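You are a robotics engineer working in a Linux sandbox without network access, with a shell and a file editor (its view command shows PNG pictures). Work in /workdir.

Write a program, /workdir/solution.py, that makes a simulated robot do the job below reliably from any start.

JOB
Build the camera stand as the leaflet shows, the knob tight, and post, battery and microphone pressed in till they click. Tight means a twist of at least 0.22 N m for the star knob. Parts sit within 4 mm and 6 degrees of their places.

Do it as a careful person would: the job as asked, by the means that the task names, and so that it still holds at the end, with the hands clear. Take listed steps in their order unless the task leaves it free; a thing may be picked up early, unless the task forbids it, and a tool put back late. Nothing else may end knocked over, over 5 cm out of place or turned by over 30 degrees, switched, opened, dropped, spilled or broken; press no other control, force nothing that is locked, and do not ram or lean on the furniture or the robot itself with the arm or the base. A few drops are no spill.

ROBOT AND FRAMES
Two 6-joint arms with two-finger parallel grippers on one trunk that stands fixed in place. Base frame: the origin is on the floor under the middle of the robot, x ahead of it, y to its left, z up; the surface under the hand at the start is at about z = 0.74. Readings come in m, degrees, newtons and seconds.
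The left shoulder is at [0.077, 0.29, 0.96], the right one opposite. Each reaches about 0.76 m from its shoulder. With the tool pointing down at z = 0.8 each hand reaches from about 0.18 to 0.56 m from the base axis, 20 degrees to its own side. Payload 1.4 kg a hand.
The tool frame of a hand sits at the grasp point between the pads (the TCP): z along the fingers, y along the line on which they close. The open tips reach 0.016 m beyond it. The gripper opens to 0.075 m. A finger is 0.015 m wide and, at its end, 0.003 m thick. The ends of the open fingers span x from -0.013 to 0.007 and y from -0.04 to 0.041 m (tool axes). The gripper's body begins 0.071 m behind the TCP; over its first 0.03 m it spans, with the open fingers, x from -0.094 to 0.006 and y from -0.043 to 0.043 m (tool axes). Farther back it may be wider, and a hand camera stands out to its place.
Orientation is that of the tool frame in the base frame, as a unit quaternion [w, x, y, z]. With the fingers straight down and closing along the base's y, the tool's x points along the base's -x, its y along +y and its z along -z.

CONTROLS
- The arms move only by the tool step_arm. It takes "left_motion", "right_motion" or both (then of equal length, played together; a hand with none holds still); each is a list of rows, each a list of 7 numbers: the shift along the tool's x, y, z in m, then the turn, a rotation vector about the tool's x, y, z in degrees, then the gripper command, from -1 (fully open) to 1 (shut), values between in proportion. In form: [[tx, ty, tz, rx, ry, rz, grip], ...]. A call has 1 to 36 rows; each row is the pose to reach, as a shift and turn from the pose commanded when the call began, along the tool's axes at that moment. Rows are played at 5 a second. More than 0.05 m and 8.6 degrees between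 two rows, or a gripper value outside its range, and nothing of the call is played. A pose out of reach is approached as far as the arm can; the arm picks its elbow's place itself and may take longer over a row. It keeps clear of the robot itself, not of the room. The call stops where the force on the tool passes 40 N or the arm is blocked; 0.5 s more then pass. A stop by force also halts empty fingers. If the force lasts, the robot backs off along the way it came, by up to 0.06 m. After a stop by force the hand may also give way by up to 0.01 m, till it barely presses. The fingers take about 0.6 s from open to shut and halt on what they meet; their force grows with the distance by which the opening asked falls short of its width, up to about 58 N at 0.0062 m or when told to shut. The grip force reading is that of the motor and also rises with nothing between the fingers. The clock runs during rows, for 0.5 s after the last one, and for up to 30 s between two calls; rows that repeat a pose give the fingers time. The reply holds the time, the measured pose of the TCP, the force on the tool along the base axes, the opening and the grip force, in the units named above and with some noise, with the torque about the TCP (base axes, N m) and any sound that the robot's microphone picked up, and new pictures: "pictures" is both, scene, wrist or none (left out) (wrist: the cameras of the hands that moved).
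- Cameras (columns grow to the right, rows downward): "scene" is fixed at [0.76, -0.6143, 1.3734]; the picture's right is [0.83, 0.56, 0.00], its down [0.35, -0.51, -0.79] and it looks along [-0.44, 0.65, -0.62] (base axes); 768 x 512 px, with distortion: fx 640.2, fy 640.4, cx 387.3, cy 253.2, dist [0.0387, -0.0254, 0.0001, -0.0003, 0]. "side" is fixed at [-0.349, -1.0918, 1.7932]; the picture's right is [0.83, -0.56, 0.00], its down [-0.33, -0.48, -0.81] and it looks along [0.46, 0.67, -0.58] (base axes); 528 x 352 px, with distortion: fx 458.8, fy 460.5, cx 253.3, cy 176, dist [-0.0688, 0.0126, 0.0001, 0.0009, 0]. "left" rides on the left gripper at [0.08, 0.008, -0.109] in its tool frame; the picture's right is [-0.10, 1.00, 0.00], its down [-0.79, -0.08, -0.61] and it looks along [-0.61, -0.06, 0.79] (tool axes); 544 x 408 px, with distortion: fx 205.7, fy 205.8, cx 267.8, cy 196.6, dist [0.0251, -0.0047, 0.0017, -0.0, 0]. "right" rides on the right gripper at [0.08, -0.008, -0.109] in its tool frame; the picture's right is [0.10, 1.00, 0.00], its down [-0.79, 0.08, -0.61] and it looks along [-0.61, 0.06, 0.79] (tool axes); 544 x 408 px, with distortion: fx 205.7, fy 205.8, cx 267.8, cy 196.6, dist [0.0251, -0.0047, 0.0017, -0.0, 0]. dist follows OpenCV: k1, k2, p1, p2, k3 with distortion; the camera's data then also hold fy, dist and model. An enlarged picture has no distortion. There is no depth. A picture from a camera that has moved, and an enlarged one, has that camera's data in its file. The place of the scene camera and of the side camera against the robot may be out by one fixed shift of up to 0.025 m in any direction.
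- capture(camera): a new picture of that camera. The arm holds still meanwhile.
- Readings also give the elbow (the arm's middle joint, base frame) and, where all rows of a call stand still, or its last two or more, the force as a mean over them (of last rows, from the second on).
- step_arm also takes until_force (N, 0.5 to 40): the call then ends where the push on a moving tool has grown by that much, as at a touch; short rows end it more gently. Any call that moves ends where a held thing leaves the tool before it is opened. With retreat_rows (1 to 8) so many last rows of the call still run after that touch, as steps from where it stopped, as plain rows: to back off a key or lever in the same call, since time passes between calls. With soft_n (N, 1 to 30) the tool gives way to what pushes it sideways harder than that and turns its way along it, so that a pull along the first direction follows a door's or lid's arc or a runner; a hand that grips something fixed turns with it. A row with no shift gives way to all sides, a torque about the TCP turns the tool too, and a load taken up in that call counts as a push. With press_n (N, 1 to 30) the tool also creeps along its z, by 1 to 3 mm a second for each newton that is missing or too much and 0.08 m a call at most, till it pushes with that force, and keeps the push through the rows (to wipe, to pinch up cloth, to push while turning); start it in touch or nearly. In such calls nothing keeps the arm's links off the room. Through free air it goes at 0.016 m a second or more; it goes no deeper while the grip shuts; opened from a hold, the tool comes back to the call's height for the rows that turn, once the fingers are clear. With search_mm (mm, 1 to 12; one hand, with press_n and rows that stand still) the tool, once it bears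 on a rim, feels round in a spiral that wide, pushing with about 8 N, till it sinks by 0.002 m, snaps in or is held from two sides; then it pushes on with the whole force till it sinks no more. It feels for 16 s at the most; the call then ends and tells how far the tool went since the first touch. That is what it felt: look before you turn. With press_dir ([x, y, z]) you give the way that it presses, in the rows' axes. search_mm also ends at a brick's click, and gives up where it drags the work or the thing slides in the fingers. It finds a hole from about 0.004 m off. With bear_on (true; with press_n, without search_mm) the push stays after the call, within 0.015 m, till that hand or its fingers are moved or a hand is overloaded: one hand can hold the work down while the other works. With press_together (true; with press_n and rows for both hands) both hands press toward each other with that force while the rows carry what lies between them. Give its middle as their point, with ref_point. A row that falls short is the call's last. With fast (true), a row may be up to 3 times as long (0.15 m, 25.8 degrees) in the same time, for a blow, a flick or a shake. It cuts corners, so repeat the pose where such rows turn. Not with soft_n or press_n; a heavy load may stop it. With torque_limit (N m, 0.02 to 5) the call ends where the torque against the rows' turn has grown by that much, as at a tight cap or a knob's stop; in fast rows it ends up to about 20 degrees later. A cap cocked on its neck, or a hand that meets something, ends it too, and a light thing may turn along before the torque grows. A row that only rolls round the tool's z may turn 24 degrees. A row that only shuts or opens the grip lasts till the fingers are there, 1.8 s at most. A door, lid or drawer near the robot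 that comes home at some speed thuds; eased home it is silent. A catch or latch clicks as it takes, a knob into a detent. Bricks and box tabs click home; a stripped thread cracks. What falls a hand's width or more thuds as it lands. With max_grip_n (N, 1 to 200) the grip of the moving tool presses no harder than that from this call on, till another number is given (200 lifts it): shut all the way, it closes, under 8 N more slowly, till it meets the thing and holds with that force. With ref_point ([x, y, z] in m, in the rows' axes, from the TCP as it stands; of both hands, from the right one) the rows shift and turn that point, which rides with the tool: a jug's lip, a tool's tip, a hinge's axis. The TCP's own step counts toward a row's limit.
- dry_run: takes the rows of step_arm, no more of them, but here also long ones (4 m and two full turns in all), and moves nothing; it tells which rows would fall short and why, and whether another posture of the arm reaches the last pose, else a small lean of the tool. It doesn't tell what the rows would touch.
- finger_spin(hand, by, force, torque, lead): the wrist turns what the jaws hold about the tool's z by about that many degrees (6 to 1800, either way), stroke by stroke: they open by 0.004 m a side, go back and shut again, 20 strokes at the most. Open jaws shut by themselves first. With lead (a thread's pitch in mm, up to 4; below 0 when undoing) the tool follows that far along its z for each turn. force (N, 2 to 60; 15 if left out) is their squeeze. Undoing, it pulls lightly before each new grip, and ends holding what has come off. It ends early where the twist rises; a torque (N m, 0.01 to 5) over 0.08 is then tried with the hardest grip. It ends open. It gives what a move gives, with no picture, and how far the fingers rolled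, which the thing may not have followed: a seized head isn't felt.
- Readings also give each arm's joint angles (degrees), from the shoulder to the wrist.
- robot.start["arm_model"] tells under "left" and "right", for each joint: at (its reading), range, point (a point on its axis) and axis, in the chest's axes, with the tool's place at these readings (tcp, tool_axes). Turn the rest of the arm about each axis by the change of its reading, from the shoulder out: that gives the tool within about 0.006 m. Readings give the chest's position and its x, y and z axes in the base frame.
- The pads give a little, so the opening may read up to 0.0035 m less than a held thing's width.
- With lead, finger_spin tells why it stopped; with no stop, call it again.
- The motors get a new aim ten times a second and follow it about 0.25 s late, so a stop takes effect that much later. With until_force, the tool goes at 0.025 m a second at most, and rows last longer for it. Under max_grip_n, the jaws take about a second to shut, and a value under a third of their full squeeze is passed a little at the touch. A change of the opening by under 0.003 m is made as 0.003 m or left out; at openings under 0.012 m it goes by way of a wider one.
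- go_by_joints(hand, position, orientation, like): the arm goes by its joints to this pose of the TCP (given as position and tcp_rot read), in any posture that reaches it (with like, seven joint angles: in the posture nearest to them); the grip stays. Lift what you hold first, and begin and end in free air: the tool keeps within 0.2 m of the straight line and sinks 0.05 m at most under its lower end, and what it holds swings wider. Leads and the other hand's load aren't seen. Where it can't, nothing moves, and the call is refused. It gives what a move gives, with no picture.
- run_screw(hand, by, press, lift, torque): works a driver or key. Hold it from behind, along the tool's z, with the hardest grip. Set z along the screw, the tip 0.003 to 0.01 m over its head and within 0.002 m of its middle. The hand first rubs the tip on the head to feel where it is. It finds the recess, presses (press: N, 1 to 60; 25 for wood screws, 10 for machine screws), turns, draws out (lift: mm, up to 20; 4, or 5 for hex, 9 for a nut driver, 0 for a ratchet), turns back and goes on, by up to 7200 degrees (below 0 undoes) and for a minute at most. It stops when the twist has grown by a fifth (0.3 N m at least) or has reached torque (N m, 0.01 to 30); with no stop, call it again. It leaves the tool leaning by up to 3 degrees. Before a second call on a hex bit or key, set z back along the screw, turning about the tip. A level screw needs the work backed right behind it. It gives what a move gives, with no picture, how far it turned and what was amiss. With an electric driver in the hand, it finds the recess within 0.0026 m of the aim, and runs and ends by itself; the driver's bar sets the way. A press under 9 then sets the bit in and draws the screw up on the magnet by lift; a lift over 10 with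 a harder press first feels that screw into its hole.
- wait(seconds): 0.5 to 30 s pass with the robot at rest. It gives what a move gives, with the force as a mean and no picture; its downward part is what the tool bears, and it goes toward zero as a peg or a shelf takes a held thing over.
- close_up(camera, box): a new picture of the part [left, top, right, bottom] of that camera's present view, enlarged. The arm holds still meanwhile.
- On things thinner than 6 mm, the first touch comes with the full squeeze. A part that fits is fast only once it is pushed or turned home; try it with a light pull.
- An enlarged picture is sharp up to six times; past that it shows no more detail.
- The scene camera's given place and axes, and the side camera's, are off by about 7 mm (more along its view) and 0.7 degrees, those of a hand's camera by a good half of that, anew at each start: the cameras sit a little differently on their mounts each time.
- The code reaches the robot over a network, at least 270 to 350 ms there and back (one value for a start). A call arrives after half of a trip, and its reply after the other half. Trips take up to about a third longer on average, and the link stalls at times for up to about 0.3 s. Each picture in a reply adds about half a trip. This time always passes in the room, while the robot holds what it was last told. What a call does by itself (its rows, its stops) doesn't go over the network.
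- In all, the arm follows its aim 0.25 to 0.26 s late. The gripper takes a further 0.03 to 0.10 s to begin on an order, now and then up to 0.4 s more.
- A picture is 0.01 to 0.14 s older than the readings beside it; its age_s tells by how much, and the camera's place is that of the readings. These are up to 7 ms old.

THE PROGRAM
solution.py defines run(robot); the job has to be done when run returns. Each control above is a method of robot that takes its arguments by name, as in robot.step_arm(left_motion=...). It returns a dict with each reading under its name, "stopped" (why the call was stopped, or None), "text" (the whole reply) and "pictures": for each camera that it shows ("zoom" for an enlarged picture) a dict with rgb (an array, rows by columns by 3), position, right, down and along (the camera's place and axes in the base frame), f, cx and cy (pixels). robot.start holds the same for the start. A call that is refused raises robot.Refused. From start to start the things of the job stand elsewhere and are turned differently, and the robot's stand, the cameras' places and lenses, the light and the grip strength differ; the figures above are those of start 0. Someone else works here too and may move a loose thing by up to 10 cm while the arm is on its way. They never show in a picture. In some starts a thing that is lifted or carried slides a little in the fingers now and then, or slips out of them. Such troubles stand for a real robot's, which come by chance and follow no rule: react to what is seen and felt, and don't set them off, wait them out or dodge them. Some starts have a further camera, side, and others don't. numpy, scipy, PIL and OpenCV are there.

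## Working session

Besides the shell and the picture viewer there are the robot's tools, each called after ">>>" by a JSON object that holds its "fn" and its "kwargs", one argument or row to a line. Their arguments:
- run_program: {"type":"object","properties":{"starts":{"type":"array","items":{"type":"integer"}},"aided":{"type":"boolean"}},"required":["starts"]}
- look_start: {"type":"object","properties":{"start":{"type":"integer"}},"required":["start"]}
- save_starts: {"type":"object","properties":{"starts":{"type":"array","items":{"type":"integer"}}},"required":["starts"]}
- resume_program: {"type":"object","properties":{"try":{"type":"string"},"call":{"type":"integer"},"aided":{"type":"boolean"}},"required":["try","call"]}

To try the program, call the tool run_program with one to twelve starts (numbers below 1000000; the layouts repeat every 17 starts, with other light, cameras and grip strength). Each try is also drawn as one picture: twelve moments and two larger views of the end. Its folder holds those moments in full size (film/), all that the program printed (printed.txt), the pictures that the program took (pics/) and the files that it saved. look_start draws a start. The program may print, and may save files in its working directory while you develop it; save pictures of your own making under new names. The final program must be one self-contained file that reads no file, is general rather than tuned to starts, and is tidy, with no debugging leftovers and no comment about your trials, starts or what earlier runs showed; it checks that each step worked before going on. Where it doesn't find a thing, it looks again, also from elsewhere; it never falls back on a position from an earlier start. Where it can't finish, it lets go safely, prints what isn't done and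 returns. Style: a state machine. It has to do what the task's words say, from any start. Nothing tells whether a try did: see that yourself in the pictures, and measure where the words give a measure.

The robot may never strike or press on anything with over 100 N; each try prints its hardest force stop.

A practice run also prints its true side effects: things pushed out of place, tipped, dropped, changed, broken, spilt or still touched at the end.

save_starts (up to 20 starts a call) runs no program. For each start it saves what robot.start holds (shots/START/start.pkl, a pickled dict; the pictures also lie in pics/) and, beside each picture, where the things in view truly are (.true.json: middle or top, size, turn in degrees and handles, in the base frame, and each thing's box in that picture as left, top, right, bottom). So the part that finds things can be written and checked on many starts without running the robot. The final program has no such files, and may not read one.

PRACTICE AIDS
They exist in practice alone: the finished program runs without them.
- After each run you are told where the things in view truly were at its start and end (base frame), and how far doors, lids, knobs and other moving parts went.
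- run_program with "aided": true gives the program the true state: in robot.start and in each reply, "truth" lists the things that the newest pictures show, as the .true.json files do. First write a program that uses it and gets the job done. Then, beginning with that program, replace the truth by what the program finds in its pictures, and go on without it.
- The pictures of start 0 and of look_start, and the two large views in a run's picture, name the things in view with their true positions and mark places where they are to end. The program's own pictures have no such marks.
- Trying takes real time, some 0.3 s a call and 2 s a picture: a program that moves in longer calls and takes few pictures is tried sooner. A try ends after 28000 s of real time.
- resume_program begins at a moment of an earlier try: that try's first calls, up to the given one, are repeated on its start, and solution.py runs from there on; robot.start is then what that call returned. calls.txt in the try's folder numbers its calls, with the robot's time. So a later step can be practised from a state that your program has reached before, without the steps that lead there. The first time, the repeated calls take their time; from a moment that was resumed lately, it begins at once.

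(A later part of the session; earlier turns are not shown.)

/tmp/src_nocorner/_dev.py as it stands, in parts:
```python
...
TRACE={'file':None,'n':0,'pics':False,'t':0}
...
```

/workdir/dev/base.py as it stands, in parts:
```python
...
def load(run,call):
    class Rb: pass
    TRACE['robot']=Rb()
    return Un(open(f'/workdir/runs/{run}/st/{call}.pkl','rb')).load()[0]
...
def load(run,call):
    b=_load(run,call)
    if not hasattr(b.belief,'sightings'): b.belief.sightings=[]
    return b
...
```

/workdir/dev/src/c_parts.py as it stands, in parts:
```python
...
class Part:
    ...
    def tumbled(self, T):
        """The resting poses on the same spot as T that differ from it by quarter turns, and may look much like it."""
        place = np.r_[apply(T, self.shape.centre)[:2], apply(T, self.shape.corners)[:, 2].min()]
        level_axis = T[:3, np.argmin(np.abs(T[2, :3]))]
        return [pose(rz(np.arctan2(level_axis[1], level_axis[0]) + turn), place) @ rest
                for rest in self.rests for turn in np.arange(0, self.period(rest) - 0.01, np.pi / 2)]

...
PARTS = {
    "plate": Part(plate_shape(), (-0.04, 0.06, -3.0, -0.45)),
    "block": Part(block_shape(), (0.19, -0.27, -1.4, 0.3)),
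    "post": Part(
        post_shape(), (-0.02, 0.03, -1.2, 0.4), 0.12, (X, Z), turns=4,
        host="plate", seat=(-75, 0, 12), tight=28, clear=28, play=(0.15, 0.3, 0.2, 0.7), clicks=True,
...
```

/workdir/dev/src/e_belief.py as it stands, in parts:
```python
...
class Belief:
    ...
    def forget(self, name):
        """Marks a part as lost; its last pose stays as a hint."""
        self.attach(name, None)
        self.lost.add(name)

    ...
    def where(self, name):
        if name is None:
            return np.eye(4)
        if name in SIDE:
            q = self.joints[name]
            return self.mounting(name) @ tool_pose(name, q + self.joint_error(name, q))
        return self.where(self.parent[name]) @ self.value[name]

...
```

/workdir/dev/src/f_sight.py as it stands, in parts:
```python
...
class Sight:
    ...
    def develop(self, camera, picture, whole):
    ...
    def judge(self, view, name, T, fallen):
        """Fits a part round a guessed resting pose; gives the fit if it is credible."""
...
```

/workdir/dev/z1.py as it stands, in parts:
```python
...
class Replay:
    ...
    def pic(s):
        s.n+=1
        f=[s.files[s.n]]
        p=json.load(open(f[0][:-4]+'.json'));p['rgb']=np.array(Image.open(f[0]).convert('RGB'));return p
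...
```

```bash
cd /workdir/dev; sed -n 556,564p ../runs/037_start140/calls.txt; cat > z8.py <<'E'
from z1 import *
import io,base
b=load('037_start140',563);T=b.belief.where('battery');b.belief.forget('battery')
for n in range(557,563):
    r=Replay('037_start140',n-1)
    if n not in r.files: continue
    p=r.pic();print(n,r.files[n],np.round(p['position'],2))
    if abs(p['position'][0]-0.76)<0.05 or p['position'][0]<-0.2: continue
    v=b.sight.develop('right',p,False);TRACE['file']=sys.stdout;TRACE['pics']=False
    print([bool(b.sight.judge(v,'battery',S,True)) for S in [T]+PARTS['battery'].tumbled(T)])
E
python3 z8.py
```

```text
556 1167.2 s close_up
557 1167.8 s close_up
558 1170.9 s step_arm
559 1171.2 s capture
560 1175.1 s close_up
561 1178.2 s close_up
562 1178.9 s close_up
563 1179.5 s capture
564 1180.3 s close_up
557 /workdir/runs/037_start140/pics/607_zoom.png [-0.01 -1.18  1.77]
0   fit 1 right battery none
0   fit 1 right battery none
0   fit 1 right battery none
0   fit 1 right battery none
0   fit 1 right battery none
0   fit 1 right battery none
0   fit 1 right battery none
0   fit 1 right battery none
0   fit 1 right battery none
0   fit 1 right battery none
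0   fit 1 right battery none
[False, False, False, False, False, False, False, False, False, False, False]
559 /workdir/runs/037_start140/pics/609_right.png [ 0.29 -0.23  1.04]
0   fit 2 right battery BAD s0.89 n88 seen0.54 sur0.4 tint1.00 c0.00 [ 2.5 -0.4  0.5] [ 0.3  0.8 -0.1] judge
0   fit 2 right battery BAD s0.90 n36 seen0.27 sur0.9 tint1.00 c0.00 [ 1.1  5.8 -0.1] [-1.8  0.4 -0.6] judge
0   fit 2 right battery BAD s0.90 n35 seen0.24 sur1.6 tint1.00 c0.00 [ 3.  10.3 -0. ] [-3.1  0.9 -0.7] judge
0   fit 2 right battery BAD s0.91 n70 seen0.40 sur1.0 tint1.00 c0.00 [2.6 5.7 0.1] [-2.9  1.1  0.9] judge
0   fit 2 right battery BAD s0.92 n79 seen0.45 sur0.8 tint1.00 c0.00 [ 4.5 -0.9  0.6] [-2.5  2.5  0.5] judge
0   fit 2 right battery BAD s0.91 n45 seen0.33 sur1.4 tint1.00 c0.00 [7.9 4.7 0.7] [-2.6  3.2 -0.1] judge
0   fit 2 right battery BAD s0.91 n53 seen0.41 sur0.6 tint1.00 c0.00 [ 2.3 -0.2  0.2] [-3.   1.7 -0.1] judge
0   fit 2 right battery BAD s0.92 n44 seen0.38 sur0.6 tint1.00 c0.00 [-2.5  0.7 -0.2] [-3.1 -0.2 -0.6] judge
0   fit 2 right battery BAD s0.85 n39 seen0.27 sur1.6 tint1.00 c0.00 [ 2.2 10.8 -0.1] [-3.3  0.6 -1. ] judge
0   fit 2 right battery BAD s0.92 n32 seen0.32 sur0.2 tint1.00 c0.00 [-0.6  0.9 -0.1] [-0.6 -0.1 -0.6] judge
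0   fit 2 right battery BAD s0.88 n39 seen0.27 sur2.1 tint1.00 c0.00 [11.9  8.6  1.1] [-2.6  3.6 -0.6] judge
[False, False, False, False, False, False, False, False, False, False, False]
560 /workdir/runs/037_start140/pics/610_zoom.png [ 0.29 -0.23  1.04]
0   fit 3 right battery BAD s0.92 n53 seen0.41 sur0.1 tint1.00 c0.00 [-0.4  0.3 -0.1] [-0.2  0.2 -0.5] judge
0   fit 3 right battery BAD s0.88 n52 seen0.29 sur0.9 tint1.00 c0.00 [ 0.8  5.2 -0.5] [-2.3  2.  -0.1] judge
0   fit 3 right battery BAD s0.92 n35 seen0.24 sur1.5 tint1.00 c0.00 [ 1.4 10.4 -0.4] [-3.1  1.6 -0.5] judge
0   fit 3 right battery BAD s0.85 n34 seen0.27 sur1.1 tint1.00 c0.00 [-2.   6.8 -0.2] [-3.7 -1.   0.2] judge
0   fit 3 right battery BAD s0.90 n79 seen0.45 sur0.6 tint0.06 c0.00 [ 2.2 -0.6  0.1] [-2.9  1.6  0.8] judge
0   fit 3 right battery BAD s0.88 n65 seen0.38 sur1.1 tint1.00 c0.00 [-2.3  6.6 -0.4] [-3.5 -0.4  1.3] judge
0   fit 3 right battery BAD s0.90 n79 seen0.45 sur0.6 tint1.00 c0.00 [ 2.2 -0.6  0.2] [-2.9  1.6  0.8] judge
0   fit 3 right battery BAD s0.93 n30 seen0.33 sur0.3 tint1.00 c0.00 [-0.4  0.8  0.4] [-0.7 -1.8 -0.3] judge
0   fit 3 right battery BAD s0.86 n39 seen0.27 sur1.6 tint1.00 c0.00 [ 0.  11.1 -0.3] [-3.4  0.3 -0.4] judge
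0   fit 3 right battery BAD s0.93 n30 seen0.33 sur0.4 tint1.00 c0.00 [-1.8  1.1  0.1] [-0.6 -1.8 -0.3] judge
0   fit 3 right battery BAD s0.87 n39 seen0.27 sur1.6 tint1.00 c0.00 [ 2.1 10.7 -0.1] [-3.3  0.7 -0.4] judge
[False, False, False, False, False, False, False, False, False, False, False]
561 /workdir/runs/037_start140/pics/611_zoom.png [ 0.46 -0.64  1.36]
0   fit 4 right battery none
0   fit 4 right battery none
0   fit 4 right battery none
0   fit 4 right battery none
0   fit 4 right battery none
0   fit 4 right battery none
0   fit 4 right battery none
0   fit 4 right battery none
0   fit 4 right battery none
0   fit 4 right battery none
0   fit 4 right battery none
[False, False, False, False, False, False, False, False, False, False, False]
562 /workdir/runs/037_start140/pics/612_zoom.png [-0.01 -1.18  1.77]
0   fit 5 right battery none
0   fit 5 right battery none
0   fit 5 right battery none
0   fit 5 right battery none
0   fit 5 right battery none
0   fit 5 right battery none
0   fit 5 right battery none
0   fit 5 right battery none
0   fit 5 right battery none
0   fit 5 right battery none
0   fit 5 right battery none
[False, False, False, False, False, False, False, False, False, False, False]
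```

```bash
cd /workdir/dev; cp -r src src_bak11; python3 build.py final; python3 lint.py; awk 'length>120' ../solution.py | wc -l; grep -n -i -E "trace|#dev|pickle|open\(|truth|start [0-9]" ../solution.py | head; cp ../solution.py final_038.py; md5sum ../solution.py; head -30 ../solution.py
```

```text
2980 lines
attrs never read set()
undefined set()
0
99:    return np.arccos(np.clip((np.trace(T[:3, :3]) - 1) / 2, -1, 1))
db80a42ec427d9b567ac48cf85f335dc  ../solution.py
"""Builds the camera stand: post, lamp, spacer, arm, knob (tightened), camera, battery and microphone.

Edge models of the parts are fitted to the pictures (Sight). The fits and the joint readings feed one estimate of
where everything truly is (Belief). From that, the Planner chooses grasps and free ways, Hands moves the soft arms,
and the Builder, a state machine, takes the job from step to step and checks each.
"""
from contextlib import suppress
from copy import deepcopy
from itertools import islice, product

import cv2
import numpy as np
from scipy.spatial import ConvexHull
from scipy.spatial.transform import Rotation

MM = 1e-3
DEG = np.pi / 180
X, Y, Z = np.eye(3)
TABLE = 0.74


# ---------------------------------------------------------------- geometry

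def rot(v):
    return cv2.Rodrigues(np.asarray(v, float).reshape(3))[0]


def rotvec(R):
    return Rotation.from_matrix(R[:3, :3]).as_rotvec()
```

>>> {"fn": "run_program", "kwargs": {
  "starts": [143,144,145,146,147,148,149,150,151,152,153,154]
}}

```text
start 143: the program ran to its end; ended at 1075 s after 453 calls; force stops 0; side effects: none; picture: runs/038_start143/film.png
truly, at the start (base frame, m): stand plate middle [0.4, -0.036, 0.76], turned 91.0 degrees; ring lamp middle [0.628, -0.124, 0.75], turned 98.0 degrees; square spacer middle [0.534, 0.292, 0.754], turned 143.0 degrees; camera arm middle [0.361, 0.193, 0.75], turned 114.0 degrees; video camera middle [0.552, -0.285, 0.78], turned -163.0 degrees; square post middle [0.547, 0.166, 0.838], turned -93.0 degrees; star knob middle [0.541, 0.033, 0.753], turned 121.0 degrees; camera battery middle [0.351, -0.24, 0.75], turned -169.0 degrees; microphone middle [0.535, -0.101, 0.75], turned 63.0 degrees; swap box left lid wing middle [0.374, -0.501, 0.741], turned to 0.0 degrees (shut 90.0, open 0.0); swap box left back ear middle [0.364, -0.616, 0.741], turned to 0.0 degrees (shut 90.0, open 0.0); swap box lid middle [0.49, -0.504, 0.741], turned to 0.0 degrees (shut 90.0, open 0.0); swap box lid flap middle [0.49, -0.398, 0.741], turned to 0.0 degrees (shut 90.0, open 0.0); swap box back wall middle [0.49, -0.615, 0.741], turned to -0.0 degrees (shut 90.0, open 0.0); swap box left side middle [0.364, -0.732, 0.741], turned to 0.0 degrees (shut 90.0, open 0.0); post block middle [0.514, 0.168, 0.757], turned -93.0 degrees
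truly, at the end (base frame, m): stand plate middle [0.4, -0.036, 0.76], turned 91.0 degrees; ring lamp middle [0.4, -0.041, 0.862], turned 92.0 degrees; square spacer middle [0.402, -0.111, 0.886], turned 92.0 degrees; camera arm middle [0.4, -0.047, 0.91], turned 91.0 degrees; video camera middle [0.399, -0.001, 0.922], turned 90.0 degrees; square post middle [0.402, -0.111, 0.842], turned -178.0 degrees; star knob middle [0.402, -0.111, 0.933], turned -34.0 degrees; camera battery middle [0.399, -0.001, 0.966], turned -90.0 degrees; microphone middle [0.348, 0.041, 0.802], turned 143.0 degrees; post block middle [0.514, 0.169, 0.757], turned -93.0 degrees; swap box lid flap middle [0.49, -0.398, 0.741], turned to 0.0 degrees (shut 90.0, open 0.0); swap box left lid wing middle [0.374, -0.501, 0.741], turned to 0.0 degrees (shut 90.0, open 0.0); swap box lid middle [0.49, -0.504, 0.741], turned to 0.0 degrees (shut 90.0, open 0.0)
truly, parts that move: swap box left lid wing turns from 90 (shut) to 0 (open) degrees: 0 at the start, 0 to 0 on the way, 0 at the end; swap box left back ear turns from 90 (shut) to 0 (open) degrees: 0 at the start, 0 to 0 on the way, 0 at the end; swap box lid turns from 90 (shut) to 0 (open) degrees: 0 at the start, 0 to 0 on the way, 0 at the end; swap box lid flap turns from 90 (shut) to 0 (open) degrees: 0 at the start, 0 to 0 on the way, 0 at the end; swap box back wall turns from 90 (shut) to 0 (open) degrees: -0 at the start, -0 to -0 on the way, -0 at the end; swap box left side turns from 90 (shut) to 0 (open) degrees: 0 at the start, 0 to 0 on the way, 0 at the end; swap box right lid wing turns from 90 (shut) to 0 (open) degrees: 0 at the start, 0 to 0 on the way, 0 at the end; swap box right back ear turns from 90 (shut) to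 0 (open) degrees: 0 at the start, 0 to 0 on the way, 0 at the end

start 144: the program ran to its end; ended at 1041 s after 469 calls; force stops 0; side effects: none; picture: runs/038_start144/film.png
truly, at the start (base frame, m): stand plate middle [0.484, -0.058, 0.76], turned -96.0 degrees; ring lamp middle [0.649, -0.116, 0.75], turned -97.0 degrees; square spacer middle [0.653, 0.065, 0.754], turned 127.0 degrees; camera arm middle [0.345, 0.01, 0.75], turned -85.0 degrees; video camera middle [0.415, -0.328, 0.78], turned 7.0 degrees; square post middle [0.612, 0.153, 0.838], turned -76.0 degrees; star knob middle [0.334, 0.239, 0.753], turned -6.0 degrees; camera battery middle [0.346, -0.15, 0.75], turned -16.0 degrees; microphone middle [0.51, 0.178, 0.75], turned 59.0 degrees; swap box left lid wing middle [0.374, -0.501, 0.741], turned to 0.0 degrees (shut 90.0, open 0.0); swap box left back ear middle [0.364, -0.616, 0.741], turned to 0.0 degrees (shut 90.0, open 0.0); post block middle [0.58, 0.145, 0.757], turned -76.0 degrees; swap box lid flap middle [0.49, -0.398, 0.741], turned to 0.0 degrees (shut 90.0, open 0.0); swap box lid middle [0.49, -0.504, 0.741], turned to 0.0 degrees (shut 90.0, open 0.0); swap box back wall middle [0.49, -0.615, 0.741], turned to -0.0 degrees (shut 90.0, open 0.0); swap box left side middle [0.364, -0.732, 0.741], turned to 0.0 degrees (shut 90.0, open 0.0)
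truly, at the end (base frame, m): stand plate middle [0.484, -0.058, 0.76], turned -96.0 degrees; ring lamp middle [0.484, -0.053, 0.862], turned -96.0 degrees; square spacer middle [0.492, 0.016, 0.886], turned 174.0 degrees; camera arm middle [0.485, -0.047, 0.91], turned -96.0 degrees; video camera middle [0.48, -0.093, 0.922], turned -96.0 degrees; square post middle [0.491, 0.017, 0.842], turned -96.0 degrees; star knob middle [0.491, 0.016, 0.933], turned -110.0 degrees; camera battery middle [0.48, -0.093, 0.966], turned -96.0 degrees; microphone middle [0.525, -0.141, 0.802], turned -56.0 degrees; swap box lid flap middle [0.49, -0.398, 0.741], turned to 0.0 degrees (shut 90.0, open 0.0); swap box left lid wing middle [0.374, -0.501, 0.741], turned to 0.0 degrees (shut 90.0, open 0.0); post block middle [0.576, 0.146, 0.757], turned -77.0 degrees; swap box lid middle [0.49, -0.504, 0.741], turned to 0.0 degrees (shut 90.0, open 0.0)
truly, parts that move: swap box left lid wing turns from 90 (shut) to 0 (open) degrees: 0 at the start, 0 to 0 on the way, 0 at the end; swap box left back ear turns from 90 (shut) to 0 (open) degrees: 0 at the start, 0 to 0 on the way, 0 at the end; swap box lid flap turns from 90 (shut) to 0 (open) degrees: 0 at the start, 0 to 0 on the way, 0 at the end; swap box lid turns from 90 (shut) to 0 (open) degrees: 0 at the start, 0 to 0 on the way, 0 at the end; swap box back wall turns from 90 (shut) to 0 (open) degrees: -0 at the start, -0 to -0 on the way, -0 at the end; swap box left side turns from 90 (shut) to 0 (open) degrees: 0 at the start, 0 to 0 on the way, 0 at the end; swap box right lid wing turns from 90 (shut) to 0 (open) degrees: 0 at the start, 0 to 0 on the way, 0 at the end; swap box right back ear turns from 90 (shut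) to 0 (open) degrees: 0 at the start, 0 to 0 on the way, 0 at the end

start 145: the program ran to its end; ended at 1090 s after 491 calls; force stops 0; side effects: none; picture: runs/038_start145/film.png
truly, at the start (base frame, m): stand plate middle [0.48, 0.025, 0.76], turned -90.0 degrees; ring lamp middle [0.641, 0.094, 0.75], turned -94.0 degrees; square spacer middle [0.539, 0.183, 0.754], turned 177.0 degrees; camera arm middle [0.339, 0.015, 0.75], turned 75.0 degrees; video camera middle [0.332, -0.135, 0.78], turned -71.0 degrees; square post middle [0.626, 0.302, 0.838], turned -68.0 degrees; star knob middle [0.32, 0.145, 0.753], turned -179.0 degrees; camera battery middle [0.38, -0.239, 0.75], turned 87.0 degrees; microphone middle [0.615, 0.252, 0.75], turned 89.0 degrees; swap box lid flap middle [0.49, -0.298, 0.741], turned to 0.0 degrees (shut 90.0, open 0.0); post block middle [0.596, 0.29, 0.757], turned -68.0 degrees; swap box left lid wing middle [0.374, -0.401, 0.741], turned to 0.0 degrees (shut 90.0, open 0.0); swap box lid middle [0.49, -0.404, 0.741], turned to 0.0 degrees (shut 90.0, open 0.0)
truly, at the end (base frame, m): stand plate middle [0.48, 0.025, 0.76], turned -90.0 degrees; ring lamp middle [0.479, 0.03, 0.862], turned -91.0 degrees; square spacer middle [0.48, 0.1, 0.886], turned 179.0 degrees; camera arm middle [0.479, 0.037, 0.91], turned -91.0 degrees; video camera middle [0.478, -0.01, 0.922], turned -91.0 degrees; square post middle [0.48, 0.1, 0.842], turned -91.0 degrees; star knob middle [0.48, 0.1, 0.933], turned 23.0 degrees; camera battery middle [0.478, -0.01, 0.966], turned 89.0 degrees; microphone middle [0.53, -0.053, 0.802], turned -80.0 degrees; swap box left lid wing middle [0.374, -0.401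, 0.741], turned to 0.0 degrees (shut 90.0, open 0.0); swap box lid flap middle [0.49, -0.298, 0.741], turned to 0.0 degrees (shut 90.0, open 0.0); swap box lid middle [0.49, -0.404, 0.741], turned to 0.0 degrees (shut 90.0, open 0.0); swap box left back ear middle [0.364, -0.516, 0.741], turned to 0.0 degrees (shut 90.0, open 0.0); post block middle [0.595, 0.29, 0.757], turned -69.0 degrees; swap box back wall middle [0.49, -0.515, 0.741], turned to -0.0 degrees (shut 90.0, open 0.0)
truly, parts that move: swap box lid flap turns from 90 (shut) to 0 (open) degrees: 0 at the start, 0 to 0 on the way, 0 at the end; swap box left lid wing turns from 90 (shut) to 0 (open) degrees: 0 at the start, 0 to 0 on the way, 0 at the end; swap box lid turns from 90 (shut) to 0 (open) degrees: 0 at the start, 0 to 0 on the way, 0 at the end; swap box left back ear turns from 90 (shut) to 0 (open) degrees: 0 at the start, 0 to 0 on the way, 0 at the end; swap box back wall turns from 90 (shut) to 0 (open) degrees: -0 at the start, -0 to -0 on the way, -0 at the end; swap box right lid wing turns from 90 (shut) to 0 (open) degrees: 0 at the start, 0 to 0 on the way, 0 at the end; swap box left side turns from 90 (shut) to 0 (open) degrees: 0 at the start, 0 to 0 on the way, 0 at the end; swap box right back ear turns from 90 (shut) to 0 (open) degrees: 0 at the start, 0 to 0 on the way, 0 at the end

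start 146: the program ran to its end; ended at 882 s after 399 calls; force stops 0; side effects: none; picture: runs/038_start146/film.png
truly, at the start (base frame, m): stand plate middle [0.384, -0.107, 0.76], turned -84.0 degrees; ring lamp middle [0.534, -0.083, 0.75], turned -88.0 degrees; square spacer middle [0.414, 0.186, 0.754], turned 139.0 degrees; camera arm middle [0.247, -0.094, 0.75], turned -98.0 degrees; video camera middle [0.469, -0.307, 0.78], turned 96.0 degrees; square post middle [0.475, 0.094, 0.838], turned -79.0 degrees; star knob middle [0.235, 0.254, 0.753], turned 136.0 degrees; camera battery middle [0.33, -0.313, 0.75], turned 138.0 degrees; microphone middle [0.253, 0.058, 0.75], turned 122.0 degrees; post block middle [0.443, 0.088, 0.757], turned -79.0 degrees; swap box lid flap middle [0.39, -0.398, 0.741], turned to 0.0 degrees (shut 90.0, open 0.0); stand leaflet middle [0.716, -0.076, 0.873], turned -95.0 degrees
truly, at the end (base frame, m): stand plate middle [0.384, -0.107, 0.76], turned -84.0 degrees; ring lamp middle [0.383, -0.103, 0.862], turned -85.0 degrees; square spacer middle [0.377, -0.033, 0.886], turned 95.0 degrees; camera arm middle [0.382, -0.096, 0.91], turned -85.0 degrees; video camera middle [0.385, -0.143, 0.922], turned -85.0 degrees; square post middle [0.376, -0.033, 0.842], turned -175.0 degrees; star knob middle [0.376, -0.033, 0.933], turned 89.0 degrees; camera battery middle [0.385, -0.143, 0.966], turned 94.0 degrees; microphone middle [0.441, -0.18, 0.802], turned -108.0 degrees; swap box lid flap middle [0.39, -0.398, 0.741], turned to 0.0 degrees (shut 90.0, open 0.0); post block middle [0.443, 0.088, 0.757], turned -79.0 degrees; swap box left lid wing middle [0.274, -0.501, 0.741], turned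 to 0.0 degrees (shut 90.0, open 0.0); swap box lid middle [0.39, -0.504, 0.741], turned to 0.0 degrees (shut 90.0, open 0.0); swap box right lid wing middle [0.506, -0.501, 0.741], turned to 0.0 degrees (shut 90.0, open 0.0)
truly, parts that move: swap box lid flap turns from 90 (shut) to 0 (open) degrees: 0 at the start, 0 to 0 on the way, 0 at the end; swap box left lid wing turns from 90 (shut) to 0 (open) degrees: 0 at the start, 0 to 0 on the way, 0 at the end; swap box lid turns from 90 (shut) to 0 (open) degrees: 0 at the start, 0 to 0 on the way, 0 at the end; swap box right lid wing turns from 90 (shut) to 0 (open) degrees: 0 at the start, 0 to 0 on the way, 0 at the end; swap box back wall turns from 90 (shut) to 0 (open) degrees: -0 at the start, -0 to -0 on the way, -0 at the end; swap box right back ear turns from 90 (shut) to 0 (open) degrees: 0 at the start, 0 to 0 on the way, 0 at the end; swap box left back ear turns from 90 (shut) to 0 (open) degrees: 0 at the start, 0 to 0 on the way, 0 at the end

start 147: the program ran to its end; ended at 1196 s after 568 calls; force stops 0; side effects: none; picture: runs/038_start147/film.png
truly, at the start (base frame, m): stand plate middle [0.469, -0.15, 0.76], turned 95.0 degrees; ring lamp middle [0.622, -0.069, 0.75], turned -84.0 degrees; square spacer middle [0.437, 0.265, 0.754], turned 50.0 degrees; camera arm middle [0.328, -0.011, 0.75], turned 75.0 degrees; video camera middle [0.56, -0.309, 0.78], turned -46.0 degrees; square post middle [0.507, 0.107, 0.838], turned -62.0 degrees; star knob middle [0.514, 0.271, 0.753], turned -90.0 degrees; camera battery middle [0.332, -0.274, 0.75], turned 81.0 degrees; microphone middle [0.54, 0.067, 0.75], turned 125.0 degrees; post block middle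 [0.478, 0.092, 0.757], turned -62.0 degrees; swap box left lid wing middle [0.374, -0.501, 0.741], turned to 0.0 degrees (shut 90.0, open 0.0); swap box left back ear middle [0.364, -0.616, 0.741], turned to 0.0 degrees (shut 90.0, open 0.0); swap box lid middle [0.49, -0.504, 0.741], turned to 0.0 degrees (shut 90.0, open 0.0); swap box lid flap middle [0.49, -0.398, 0.741], turned to 0.0 degrees (shut 90.0, open 0.0); swap box back wall middle [0.49, -0.615, 0.741], turned to -0.0 degrees (shut 90.0, open 0.0); swap box left side middle [0.364, -0.732, 0.741], turned to 0.0 degrees (shut 90.0, open 0.0)
truly, at the end (base frame, m): stand plate middle [0.469, -0.15, 0.76], turned 95.0 degrees; ring lamp middle [0.47, -0.155, 0.862], turned 95.0 degrees; square spacer middle [0.476, -0.224, 0.886], turned 5.0 degrees; camera arm middle [0.47, -0.161, 0.91], turned 95.0 degrees; video camera middle [0.466, -0.115, 0.922], turned 94.0 degrees; square post middle [0.476, -0.225, 0.842], turned -85.0 degrees; star knob middle [0.476, -0.224, 0.933], turned 149.0 degrees; camera battery middle [0.466, -0.115, 0.966], turned 94.0 degrees; microphone middle [0.51, 0.063, 0.75], turned 116.0 degrees; post block middle [0.477, 0.091, 0.757], turned -62.0 degrees; swap box lid flap middle [0.49, -0.398, 0.741], turned to 0.0 degrees (shut 90.0, open 0.0); swap box left lid wing middle [0.374, -0.501, 0.741], turned to 0.0 degrees (shut 90.0, open 0.0); swap box lid middle [0.49, -0.504, 0.741], turned to 0.0 degrees (shut 90.0, open 0.0)
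truly, parts that move: swap box left lid wing turns from 90 (shut) to 0 (open) degrees: 0 at the start, 0 to 0 on the way, 0 at the end; swap box left back ear turns from 90 (shut) to 0 (open) degrees: 0 at the start, 0 to 0 on the way, 0 at the end; swap box lid turns from 90 (shut) to 0 (open) degrees: 0 at the start, 0 to 0 on the way, 0 at the end; swap box lid flap turns from 90 (shut) to 0 (open) degrees: 0 at the start, 0 to 0 on the way, 0 at the end; swap box back wall turns from 90 (shut) to 0 (open) degrees: -0 at the start, -0 to -0 on the way, -0 at the end; swap box left side turns from 90 (shut) to 0 (open) degrees: 0 at the start, 0 to 0 on the way, 0 at the end; swap box right lid wing turns from 90 (shut) to 0 (open) degrees: 0 at the start, 0 to 0 on the way, 0 at the end; swap box right back ear turns from 90 (shut) to 0 (open) degrees: 0 at the start, 0 to 0 on the way, 0 at the end
Not done: the microphone is not mounted

start 148: the program ran to its end; ended at 1153 s after 485 calls; force stops 0; side effects: none; picture: runs/038_start148/film.png
truly, at the start (base frame, m): stand plate middle [0.483, -0.112, 0.76], turned -94.0 degrees; ring lamp middle [0.629, -0.106, 0.75], turned -85.0 degrees; square spacer middle [0.41, 0.206, 0.754], turned -160.0 degrees; camera arm middle [0.335, 0.073, 0.75], turned -75.0 degrees; video camera middle [0.349, -0.293, 0.78], turned 119.0 degrees; square post middle [0.51, 0.084, 0.838], turned -67.0 degrees; star knob middle [0.315, -0.168, 0.753], turned 88.0 degrees; camera battery middle [0.486, -0.264, 0.75], turned 110.0 degrees; microphone middle [0.546, 0.137, 0.75], turned 64.0 degrees; post block middle [0.48, 0.071, 0.757], turned -67.0 degrees; swap box lid flap middle [0.49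, -0.398, 0.741], turned to 0.0 degrees (shut 90.0, open 0.0); swap box left lid wing middle [0.374, -0.501, 0.741], turned to 0.0 degrees (shut 90.0, open 0.0); swap box lid middle [0.49, -0.504, 0.741], turned to 0.0 degrees (shut 90.0, open 0.0)
truly, at the end (base frame, m): stand plate middle [0.483, -0.112, 0.76], turned -94.0 degrees; ring lamp middle [0.483, -0.107, 0.862], turned -95.0 degrees; square spacer middle [0.489, -0.037, 0.886], turned 175.0 degrees; camera arm middle [0.483, -0.1, 0.91], turned -95.0 degrees; video camera middle [0.479, -0.146, 0.922], turned -95.0 degrees; square post middle [0.489, -0.037, 0.842], turned -5.0 degrees; star knob middle [0.489, -0.037, 0.933], turned -47.0 degrees; camera battery middle [0.479, -0.147, 0.966], turned 85.0 degrees; microphone middle [0.527, -0.193, 0.802], turned -102.0 degrees; post block middle [0.48, 0.071, 0.757], turned -67.0 degrees; swap box lid flap middle [0.49, -0.398, 0.741], turned to 0.0 degrees (shut 90.0, open 0.0); swap box left lid wing middle [0.374, -0.501, 0.741], turned to 0.0 degrees (shut 90.0, open 0.0); swap box lid middle [0.49, -0.504, 0.741], turned to 0.0 degrees (shut 90.0, open 0.0)
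truly, parts that move: swap box lid flap turns from 90 (shut) to 0 (open) degrees: 0 at the start, 0 to 0 on the way, 0 at the end; swap box left lid wing turns from 90 (shut) to 0 (open) degrees: 0 at the start, 0 to 0 on the way, 0 at the end; swap box lid turns from 90 (shut) to 0 (open) degrees: 0 at the start, 0 to 0 on the way, 0 at the end; swap box right lid wing turns from 90 (shut) to 0 (open) degrees: 0 at the start, 0 to 0 on the way, 0 at the end; swap box left back ear turns from 90 (shut) to 0 (open) degrees: 0 at the start, 0 to 0 on the way, 0 at the end; swap box back wall turns from 90 (shut) to 0 (open) degrees: -0 at the start, -0 to -0 on the way, -0 at the end

start 149: the program ran to its end; ended at 1308 s after 554 calls; force stops 0; side effects: none; picture: runs/038_start149/film.png
truly, at the start (base frame, m): stand plate middle [0.441, -0.021, 0.76], turned -91.0 degrees; ring lamp middle [0.607, -0.011, 0.75], turned 91.0 degrees; square spacer middle [0.338, 0.148, 0.754], turned 166.0 degrees; camera arm middle [0.303, -0.089, 0.75], turned -72.0 degrees; video camera middle [0.537, -0.192, 0.78], turned -25.0 degrees; square post middle [0.619, 0.199, 0.838], turned -98.0 degrees; star knob middle [0.375, 0.221, 0.753], turned -31.0 degrees; camera battery middle [0.283, -0.213, 0.75], turned 90.0 degrees; microphone middle [0.541, 0.17, 0.75], turned 97.0 degrees; swap box left lid wing middle [0.324, -0.451, 0.741], turned to 0.0 degrees (shut 90.0, open 0.0); swap box left back ear middle [0.314, -0.566, 0.741], turned to 0.0 degrees (shut 90.0, open 0.0); swap box lid middle [0.44, -0.454, 0.741], turned to 0.0 degrees (shut 90.0, open 0.0); swap box lid flap middle [0.44, -0.348, 0.741], turned to 0.0 degrees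 (shut 90.0, open 0.0); swap box back wall middle [0.44, -0.565, 0.741], turned to -0.0 degrees (shut 90.0, open 0.0); swap box left side middle [0.314, -0.682, 0.741], turned to 0.0 degrees (shut 90.0, open 0.0); swap box right lid wing middle [0.556, -0.451, 0.741], turned to 0.0 degrees (shut 90.0, open 0.0)
truly, at the end (base frame, m): stand plate middle [0.441, -0.021, 0.76], turned -91.0 degrees; ring lamp middle [0.442, -0.016, 0.862], turned -91.0 degrees; square spacer middle [0.443, 0.054, 0.886], turned 179.0 degrees; camera arm middle [0.442, -0.009, 0.91], turned -91.0 degrees; video camera middle [0.441, -0.056, 0.922], turned -91.0 degrees; square post middle [0.443, 0.054, 0.842], turned -90.0 degrees; star knob middle [0.443, 0.054, 0.933], turned -157.0 degrees; camera battery middle [0.441, -0.056, 0.966], turned 89.0 degrees; microphone middle [0.49, -0.099, 0.802], turned -86.0 degrees; swap box lid flap middle [0.44, -0.348, 0.741], turned to 0.0 degrees (shut 90.0, open 0.0); swap box left lid wing middle [0.324, -0.451, 0.741], turned to 0.0 degrees (shut 90.0, open 0.0); swap box lid middle [0.44, -0.454, 0.741], turned to 0.0 degrees (shut 90.0, open 0.0); post block middle [0.586, 0.204, 0.757], turned -98.0 degrees; swap box left back ear middle [0.314, -0.566, 0.741], turned to 0.0 degrees (shut 90.0, open 0.0); swap box right lid wing middle [0.556, -0.451, 0.741], turned to 0.0 degrees (shut 90.0, open 0.0)
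truly, parts that move: swap box left lid wing turns from 90 (shut) to 0 (open) degrees: 0 at the start, 0 to 0 on the way, 0 at the end; swap box left back ear turns from 90 (shut) to 0 (open) degrees: 0 at the start, 0 to 0 on the way, 0 at the end; swap box lid turns from 90 (shut) to 0 (open) degrees: 0 at the start, 0 to 0 on the way, 0 at the end; swap box lid flap turns from 90 (shut) to 0 (open) degrees: 0 at the start, 0 to 0 on the way, 0 at the end; swap box back wall turns from 90 (shut) to 0 (open) degrees: -0 at the start, -0 to -0 on the way, -0 at the end; swap box left side turns from 90 (shut) to 0 (open) degrees: 0 at the start, 0 to 0 on the way, 0 at the end; swap box right lid wing turns from 90 (shut) to 0 (open) degrees: 0 at the start, 0 to 0 on the way, 0 at the end; swap box right back ear turns from 90 (shut) to 0 (open) degrees: 0 at the start, 0 to 0 on the way, 0 at the end

start 150: the program ran to its end; ended at 1092 s after 478 calls; force stops 0; side effects: none; picture: runs/038_start150/film.png
truly, at the start (base frame, m): stand plate middle [0.371, -0.064, 0.76], turned 92.0 degrees; ring lamp middle [0.529, -0.124, 0.75], turned -87.0 degrees; square spacer middle [0.452, 0.235, 0.754], turned 49.0 degrees; camera arm middle [0.241, -0.14, 0.75], turned -97.0 degrees; video camera middle [0.419, -0.232, 0.78], turned -110.0 degrees; square post middle [0.527, 0.097, 0.838], turned -106.0 degrees; star knob middle [0.346, 0.13, 0.753], turned -132.0 degrees; camera battery middle [0.323, -0.269, 0.75], turned -175.0 degrees; microphone middle [0.479, 0.214, 0.75], turned 132.0 degrees; post block middle [0.496, 0.106, 0.757], turned -106.0 degrees; swap box lid flap middle [0.39, -0.398, 0.741], turned to 0.0 degrees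 (shut 90.0, open 0.0)
truly, at the end (base frame, m): stand plate middle [0.371, -0.064, 0.76], turned 92.0 degrees; ring lamp middle [0.372, -0.069, 0.862], turned 92.0 degrees; square spacer middle [0.374, -0.139, 0.886], turned 2.0 degrees; camera arm middle [0.372, -0.076, 0.91], turned 92.0 degrees; video camera middle [0.37, -0.03, 0.922], turned 92.0 degrees; square post middle [0.374, -0.139, 0.842], turned -178.0 degrees; star knob middle [0.374, -0.139, 0.933], turned 87.0 degrees; camera battery middle [0.37, -0.03, 0.966], turned 92.0 degrees; microphone middle [0.318, 0.012, 0.802], turned 52.0 degrees; swap box lid flap middle [0.39, -0.398, 0.741], turned to 0.0 degrees (shut 90.0, open 0.0); post block middle [0.495, 0.106, 0.757], turned -106.0 degrees; swap box left lid wing middle [0.274, -0.501, 0.741], turned to 0.0 degrees (shut 90.0, open 0.0); swap box lid middle [0.39, -0.504, 0.741], turned to 0.0 degrees (shut 90.0, open 0.0); swap box right lid wing middle [0.506, -0.501, 0.741], turned to 0.0 degrees (shut 90.0, open 0.0)
truly, parts that move: swap box lid flap turns from 90 (shut) to 0 (open) degrees: 0 at the start, 0 to 0 on the way, 0 at the end; swap box left lid wing turns from 90 (shut) to 0 (open) degrees: 0 at the start, 0 to 0 on the way, 0 at the end; swap box lid turns from 90 (shut) to 0 (open) degrees: 0 at the start, 0 to 0 on the way, 0 at the end; swap box right lid wing turns from 90 (shut) to 0 (open) degrees: 0 at the start, 0 to 0 on the way, 0 at the end; swap box back wall turns from 90 (shut) to 0 (open) degrees: -0 at the start, -0 to -0 on the way, -0 at the end; swap box left back ear turns from 90 (shut) to 0 (open) degrees: 0 at the start, 0 to 0 on the way, 0 at the end

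start 151: the program ran to its end; ended at 1308 s after 588 calls; force stops 0; side effects: none; picture: runs/038_start151/film.png
truly, at the start (base frame, m): stand plate middle [0.48, -0.025, 0.76], turned -90.0 degrees; ring lamp middle [0.658, -0.015, 0.75], turned -65.0 degrees; square spacer middle [0.553, 0.122, 0.754], turned 7.0 degrees; camera arm middle [0.339, 0.032, 0.75], turned -99.0 degrees; video camera middle [0.525, -0.199, 0.78], turned 101.0 degrees; square post middle [0.601, 0.253, 0.838], turned -60.0 degrees; star knob middle [0.39, 0.26, 0.753], turned 93.0 degrees; camera battery middle [0.393, -0.218, 0.75], turned 152.0 degrees; microphone middle [0.688, 0.197, 0.75], turned 16.0 degrees; post block middle [0.573, 0.237, 0.757], turned -60.0 degrees; swap box lid flap middle [0.49, -0.348, 0.741], turned to 0.0 degrees (shut 90.0, open 0.0); swap box left lid wing middle [0.374, -0.451, 0.741], turned to 0.0 degrees (shut 90.0, open 0.0)
truly, at the end (base frame, m): stand plate middle [0.48, -0.025, 0.76], turned -90.0 degrees; ring lamp middle [0.48, -0.02, 0.862], turned -90.0 degrees; square spacer middle [0.48, 0.05, 0.886], turned 90.0 degrees; camera arm middle [0.48, -0.014, 0.91], turned -91.0 degrees; video camera middle [0.478, -0.061, 0.922], turned -91.0 degrees; square post middle [0.48, 0.05, 0.842], turned -90.0 degrees; star knob middle [0.48, 0.05, 0.933], turned -37.0 degrees; camera battery middle [0.478, -0.061, 0.966], turned 89.0 degrees; microphone middle [0.53, -0.103, 0.802], turned 60.0 degrees; swap box left lid wing middle [0.374, -0.451, 0.741], turned to 0.0 degrees (shut 90.0, open 0.0); swap box lid flap middle [0.49, -0.348, 0.741], turned to 0.0 degrees (shut 90.0, open 0.0); post block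 middle [0.572, 0.237, 0.757], turned -60.0 degrees; swap box lid middle [0.49, -0.454, 0.741], turned to 0.0 degrees (shut 90.0, open 0.0); swap box left back ear middle [0.364, -0.566, 0.741], turned to 0.0 degrees (shut 90.0, open 0.0)
truly, parts that move: swap box lid flap turns from 90 (shut) to 0 (open) degrees: 0 at the start, 0 to 0 on the way, 0 at the end; swap box left lid wing turns from 90 (shut) to 0 (open) degrees: 0 at the start, 0 to 0 on the way, 0 at the end; swap box lid turns from 90 (shut) to 0 (open) degrees: 0 at the start, 0 to 0 on the way, 0 at the end; swap box left back ear turns from 90 (shut) to 0 (open) degrees: 0 at the start, 0 to 0 on the way, 0 at the end; swap box back wall turns from 90 (shut) to 0 (open) degrees: -0 at the start, -0 to -0 on the way, -0 at the end; swap box right lid wing turns from 90 (shut) to 0 (open) degrees: 0 at the start, 0 to 0 on the way, 0 at the end; swap box right back ear turns from 90 (shut) to 0 (open) degrees: 0 at the start, 0 to 0 on the way, 0 at the end

start 152: the program ran to its end; ended at 996 s after 478 calls; force stops 0; side effects: none; picture: runs/038_start152/film.png
truly, at the start (base frame, m): stand plate middle [0.388, 0.006, 0.76], turned -87.0 degrees; ring lamp middle [0.527, -0.066, 0.75], turned -90.0 degrees; square spacer middle [0.56, 0.07, 0.754], turned -52.0 degrees; camera arm middle [0.248, 0.016, 0.75], turned -79.0 degrees; video camera middle [0.356, -0.225, 0.78], turned 79.0 degrees; square post middle [0.485, 0.18, 0.838], turned -80.0 degrees; star knob middle [0.322, 0.287, 0.753], turned 174.0 degrees; camera battery middle [0.281, -0.142, 0.75], turned 124.0 degrees; microphone middle [0.467, 0.288, 0.75], turned 94.0 degrees; post block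 middle [0.453, 0.175, 0.757], turned -80.0 degrees; swap box lid flap middle [0.39, -0.348, 0.741], turned to 0.0 degrees (shut 90.0, open 0.0); swap box left lid wing middle [0.274, -0.451, 0.741], turned to 0.0 degrees (shut 90.0, open 0.0); swap box lid middle [0.39, -0.454, 0.741], turned to 0.0 degrees (shut 90.0, open 0.0); swap box right lid wing middle [0.506, -0.451, 0.741], turned to 0.0 degrees (shut 90.0, open 0.0)
truly, at the end (base frame, m): stand plate middle [0.388, 0.006, 0.76], turned -87.0 degrees; ring lamp middle [0.389, 0.01, 0.862], turned -86.0 degrees; square spacer middle [0.385, 0.08, 0.886], turned 4.0 degrees; camera arm middle [0.389, 0.017, 0.91], turned -86.0 degrees; video camera middle [0.392, -0.029, 0.922], turned -87.0 degrees; square post middle [0.384, 0.08, 0.842], turned 4.0 degrees; star knob middle [0.384, 0.08, 0.933], turned 29.0 degrees; camera battery middle [0.392, -0.029, 0.966], turned 94.0 degrees; microphone middle [0.442, -0.07, 0.802], turned -67.0 degrees; swap box lid flap middle [0.39, -0.348, 0.741], turned to 0.0 degrees (shut 90.0, open 0.0); post block middle [0.453, 0.175, 0.757], turned -80.0 degrees; swap box left lid wing middle [0.274, -0.451, 0.741], turned to 0.0 degrees (shut 90.0, open 0.0); swap box lid middle [0.39, -0.454, 0.741], turned to 0.0 degrees (shut 90.0, open 0.0); swap box right lid wing middle [0.506, -0.451, 0.741], turned to 0.0 degrees (shut 90.0, open 0.0); swap box back wall middle [0.39, -0.565, 0.741], turned to -0.0 degrees (shut 90.0, open 0.0)
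truly, parts that move: swap box lid flap turns from 90 (shut) to 0 (open) degrees: 0 at the start, 0 to 0 on the way, 0 at the end; swap box left lid wing turns from 90 (shut) to 0 (open) degrees: 0 at the start, 0 to 0 on the way, 0 at the end; swap box lid turns from 90 (shut) to 0 (open) degrees: 0 at the start, 0 to 0 on the way, 0 at the end; swap box right lid wing turns from 90 (shut) to 0 (open) degrees: 0 at the start, 0 to 0 on the way, 0 at the end; swap box back wall turns from 90 (shut) to 0 (open) degrees: -0 at the start, -0 to -0 on the way, -0 at the end; swap box left back ear turns from 90 (shut) to 0 (open) degrees: 0 at the start, 0 to 0 on the way, 0 at the end; swap box right back ear turns from 90 (shut) to 0 (open) degrees: 0 at the start, 0 to 0 on the way, 0 at the end

start 153: the program ran to its end; ended at 969 s after 447 calls; force stops 0; side effects: none; picture: runs/038_start153/film.png
truly, at the start (base frame, m): stand plate middle [0.41, -0.085, 0.76], turned -85.0 degrees; ring lamp middle [0.597, -0.044, 0.75], turned -113.0 degrees; square spacer middle [0.385, 0.208, 0.754], turned 133.0 degrees; camera arm middle [0.279, 0.049, 0.75], turned 87.0 degrees; video camera middle [0.366, -0.29, 0.78], turned 11.0 degrees; square post middle [0.539, 0.217, 0.838], turned -59.0 degrees; star knob middle [0.438, 0.076, 0.753], turned -103.0 degrees; camera battery middle [0.591, -0.193, 0.75], turned 155.0 degrees; microphone middle [0.255, 0.173, 0.75], turned -16.0 degrees; post block middle [0.511, 0.2, 0.757], turned -59.0 degrees; swap box lid flap middle [0.44, -0.398, 0.741], turned to 0.0 degrees (shut 90.0, open 0.0); swap box left lid wing middle [0.324, -0.501, 0.741], turned to 0.0 degrees (shut 90.0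, open 0.0); swap box lid middle [0.44, -0.504, 0.741], turned to 0.0 degrees (shut 90.0, open 0.0); swap box right lid wing middle [0.556, -0.501, 0.741], turned to 0.0 degrees (shut 90.0, open 0.0)
truly, at the end (base frame, m): stand plate middle [0.41, -0.085, 0.76], turned -85.0 degrees; ring lamp middle [0.411, -0.08, 0.862], turned -85.0 degrees; square spacer middle [0.404, -0.01, 0.886], turned 95.0 degrees; camera arm middle [0.41, -0.073, 0.91], turned -85.0 degrees; video camera middle [0.414, -0.119, 0.922], turned -85.0 degrees; square post middle [0.404, -0.01, 0.842], turned -175.0 degrees; star knob middle [0.404, -0.01, 0.933], turned 150.0 degrees; camera battery middle [0.414, -0.119, 0.966], turned 95.0 degrees; microphone middle [0.467, -0.158, 0.802], turned -81.0 degrees; post block middle [0.511, 0.2, 0.757], turned -59.0 degrees; swap box lid flap middle [0.44, -0.398, 0.741], turned to 0.0 degrees (shut 90.0, open 0.0); swap box left lid wing middle [0.324, -0.501, 0.741], turned to 0.0 degrees (shut 90.0, open 0.0); swap box lid middle [0.44, -0.504, 0.741], turned to 0.0 degrees (shut 90.0, open 0.0)
truly, parts that move: swap box lid flap turns from 90 (shut) to 0 (open) degrees: 0 at the start, 0 to 0 on the way, 0 at the end; swap box left lid wing turns from 90 (shut) to 0 (open) degrees: 0 at the start, 0 to 0 on the way, 0 at the end; swap box lid turns from 90 (shut) to 0 (open) degrees: 0 at the start, 0 to 0 on the way, 0 at the end; swap box right lid wing turns from 90 (shut) to 0 (open) degrees: 0 at the start, 0 to 0 on the way, 0 at the end; swap box left back ear turns from 90 (shut) to 0 (open) degrees: 0 at the start, 0 to 0 on the way, 0 at the end; swap box back wall turns from 90 (shut) to 0 (open) degrees: -0 at the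 start, -0 to -0 on the way, -0 at the end; swap box right back ear turns from 90 (shut) to 0 (open) degrees: 0 at the start, 0 to 0 on the way, 0 at the end

start 154: the program ran to its end; ended at 1039 s after 479 calls; force stops 0; side effects: none; picture: runs/038_start154/film.png
truly, at the start (base frame, m): stand plate middle [0.439, 0.068, 0.76], turned -89.0 degrees; ring lamp middle [0.581, 0.158, 0.75], turned 93.0 degrees; square spacer middle [0.287, 0.274, 0.754], turned 108.0 degrees; camera arm middle [0.291, 0.051, 0.75], turned 82.0 degrees; video camera middle [0.587, -0.118, 0.78], turned -48.0 degrees; square post middle [0.581, 0.353, 0.838], turned -86.0 degrees; star knob middle [0.392, 0.23, 0.753], turned -75.0 degrees; camera battery middle [0.374, -0.082, 0.75], turned 89.0 degrees; microphone middle [0.388, 0.329, 0.75], turned 81.0 degrees; swap box left lid wing middle [0.324, -0.351, 0.741], turned to 0.0 degrees (shut 90.0, open 0.0); swap box left back ear middle [0.314, -0.466, 0.741], turned to 0.0 degrees (shut 90.0, open 0.0); swap box lid middle [0.44, -0.354, 0.741], turned to 0.0 degrees (shut 90.0, open 0.0); swap box back wall middle [0.44, -0.465, 0.741], turned to -0.0 degrees (shut 90.0, open 0.0); swap box lid flap middle [0.44, -0.248, 0.741], turned to 0.0 degrees (shut 90.0, open 0.0); swap box left side middle [0.314, -0.582, 0.741], turned to 0.0 degrees (shut 90.0, open 0.0); swap box middle [0.44, -0.582, 0.741], turned 0.0 degrees
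truly, at the end (base frame, m): stand plate middle [0.439, 0.068, 0.76], turned -89.0 degrees; ring lamp middle [0.438, 0.073, 0.862], turned -89.0 degrees; square spacer middle [0.438, 0.143, 0.886], turned -179.0 degrees; camera arm middle [0.439, 0.079, 0.91], turned -90.0 degrees; video camera middle [0.439, 0.033, 0.922], turned -89.0 degrees; square post middle [0.438, 0.143, 0.842], turned -89.0 degrees; star knob middle [0.438, 0.143, 0.933], turned 81.0 degrees; camera battery middle [0.439, 0.033, 0.966], turned 91.0 degrees; microphone middle [0.489, -0.01, 0.802], turned -65.0 degrees; swap box left lid wing middle [0.324, -0.351, 0.741], turned to 0.0 degrees (shut 90.0, open 0.0); swap box lid flap middle [0.44, -0.248, 0.741], turned to 0.0 degrees (shut 90.0, open 0.0); swap box lid middle [0.44, -0.354, 0.741], turned to 0.0 degrees (shut 90.0, open 0.0); swap box left back ear middle [0.314, -0.466, 0.741], turned to 0.0 degrees (shut 90.0, open 0.0); swap box back wall middle [0.44, -0.465, 0.741], turned to -0.0 degrees (shut 90.0, open 0.0); post block middle [0.548, 0.351, 0.757], turned -86.0 degrees; swap box right lid wing middle [0.556, -0.351, 0.741], turned to 0.0 degrees (shut 90.0, open 0.0)
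truly, parts that move: swap box left lid wing turns from 90 (shut) to 0 (open) degrees: 0 at the start, 0 to 0 on the way, 0 at the end; swap box left back ear turns from 90 (shut) to 0 (open) degrees: 0 at the start, 0 to 0 on the way, 0 at the end; swap box lid turns from 90 (shut) to 0 (open) degrees: 0 at the start, 0 to 0 on the way, 0 at the end; swap box back wall turns from 90 (shut) to 0 (open) degrees: -0 at the start, -0 to -0 on the way, -0 at the end; swap box lid flap turns from 90 (shut) to 0 (open) degrees: 0 at the start, 0 to 0 on the way, 0 at the end; swap box left side turns from 90 (shut) to 0 (open) degrees: 0 at the start, 0 to 0 on the way, 0 at the end; swap box right lid wing turns from 90 (shut) to 0 (open) degrees: 0 at the start, 0 to 0 on the way, 0 at the end; swap box right back ear turns from 90 (shut) to 0 (open) degrees: 0 at the start, 0 to 0 on the way, 0 at the end
```

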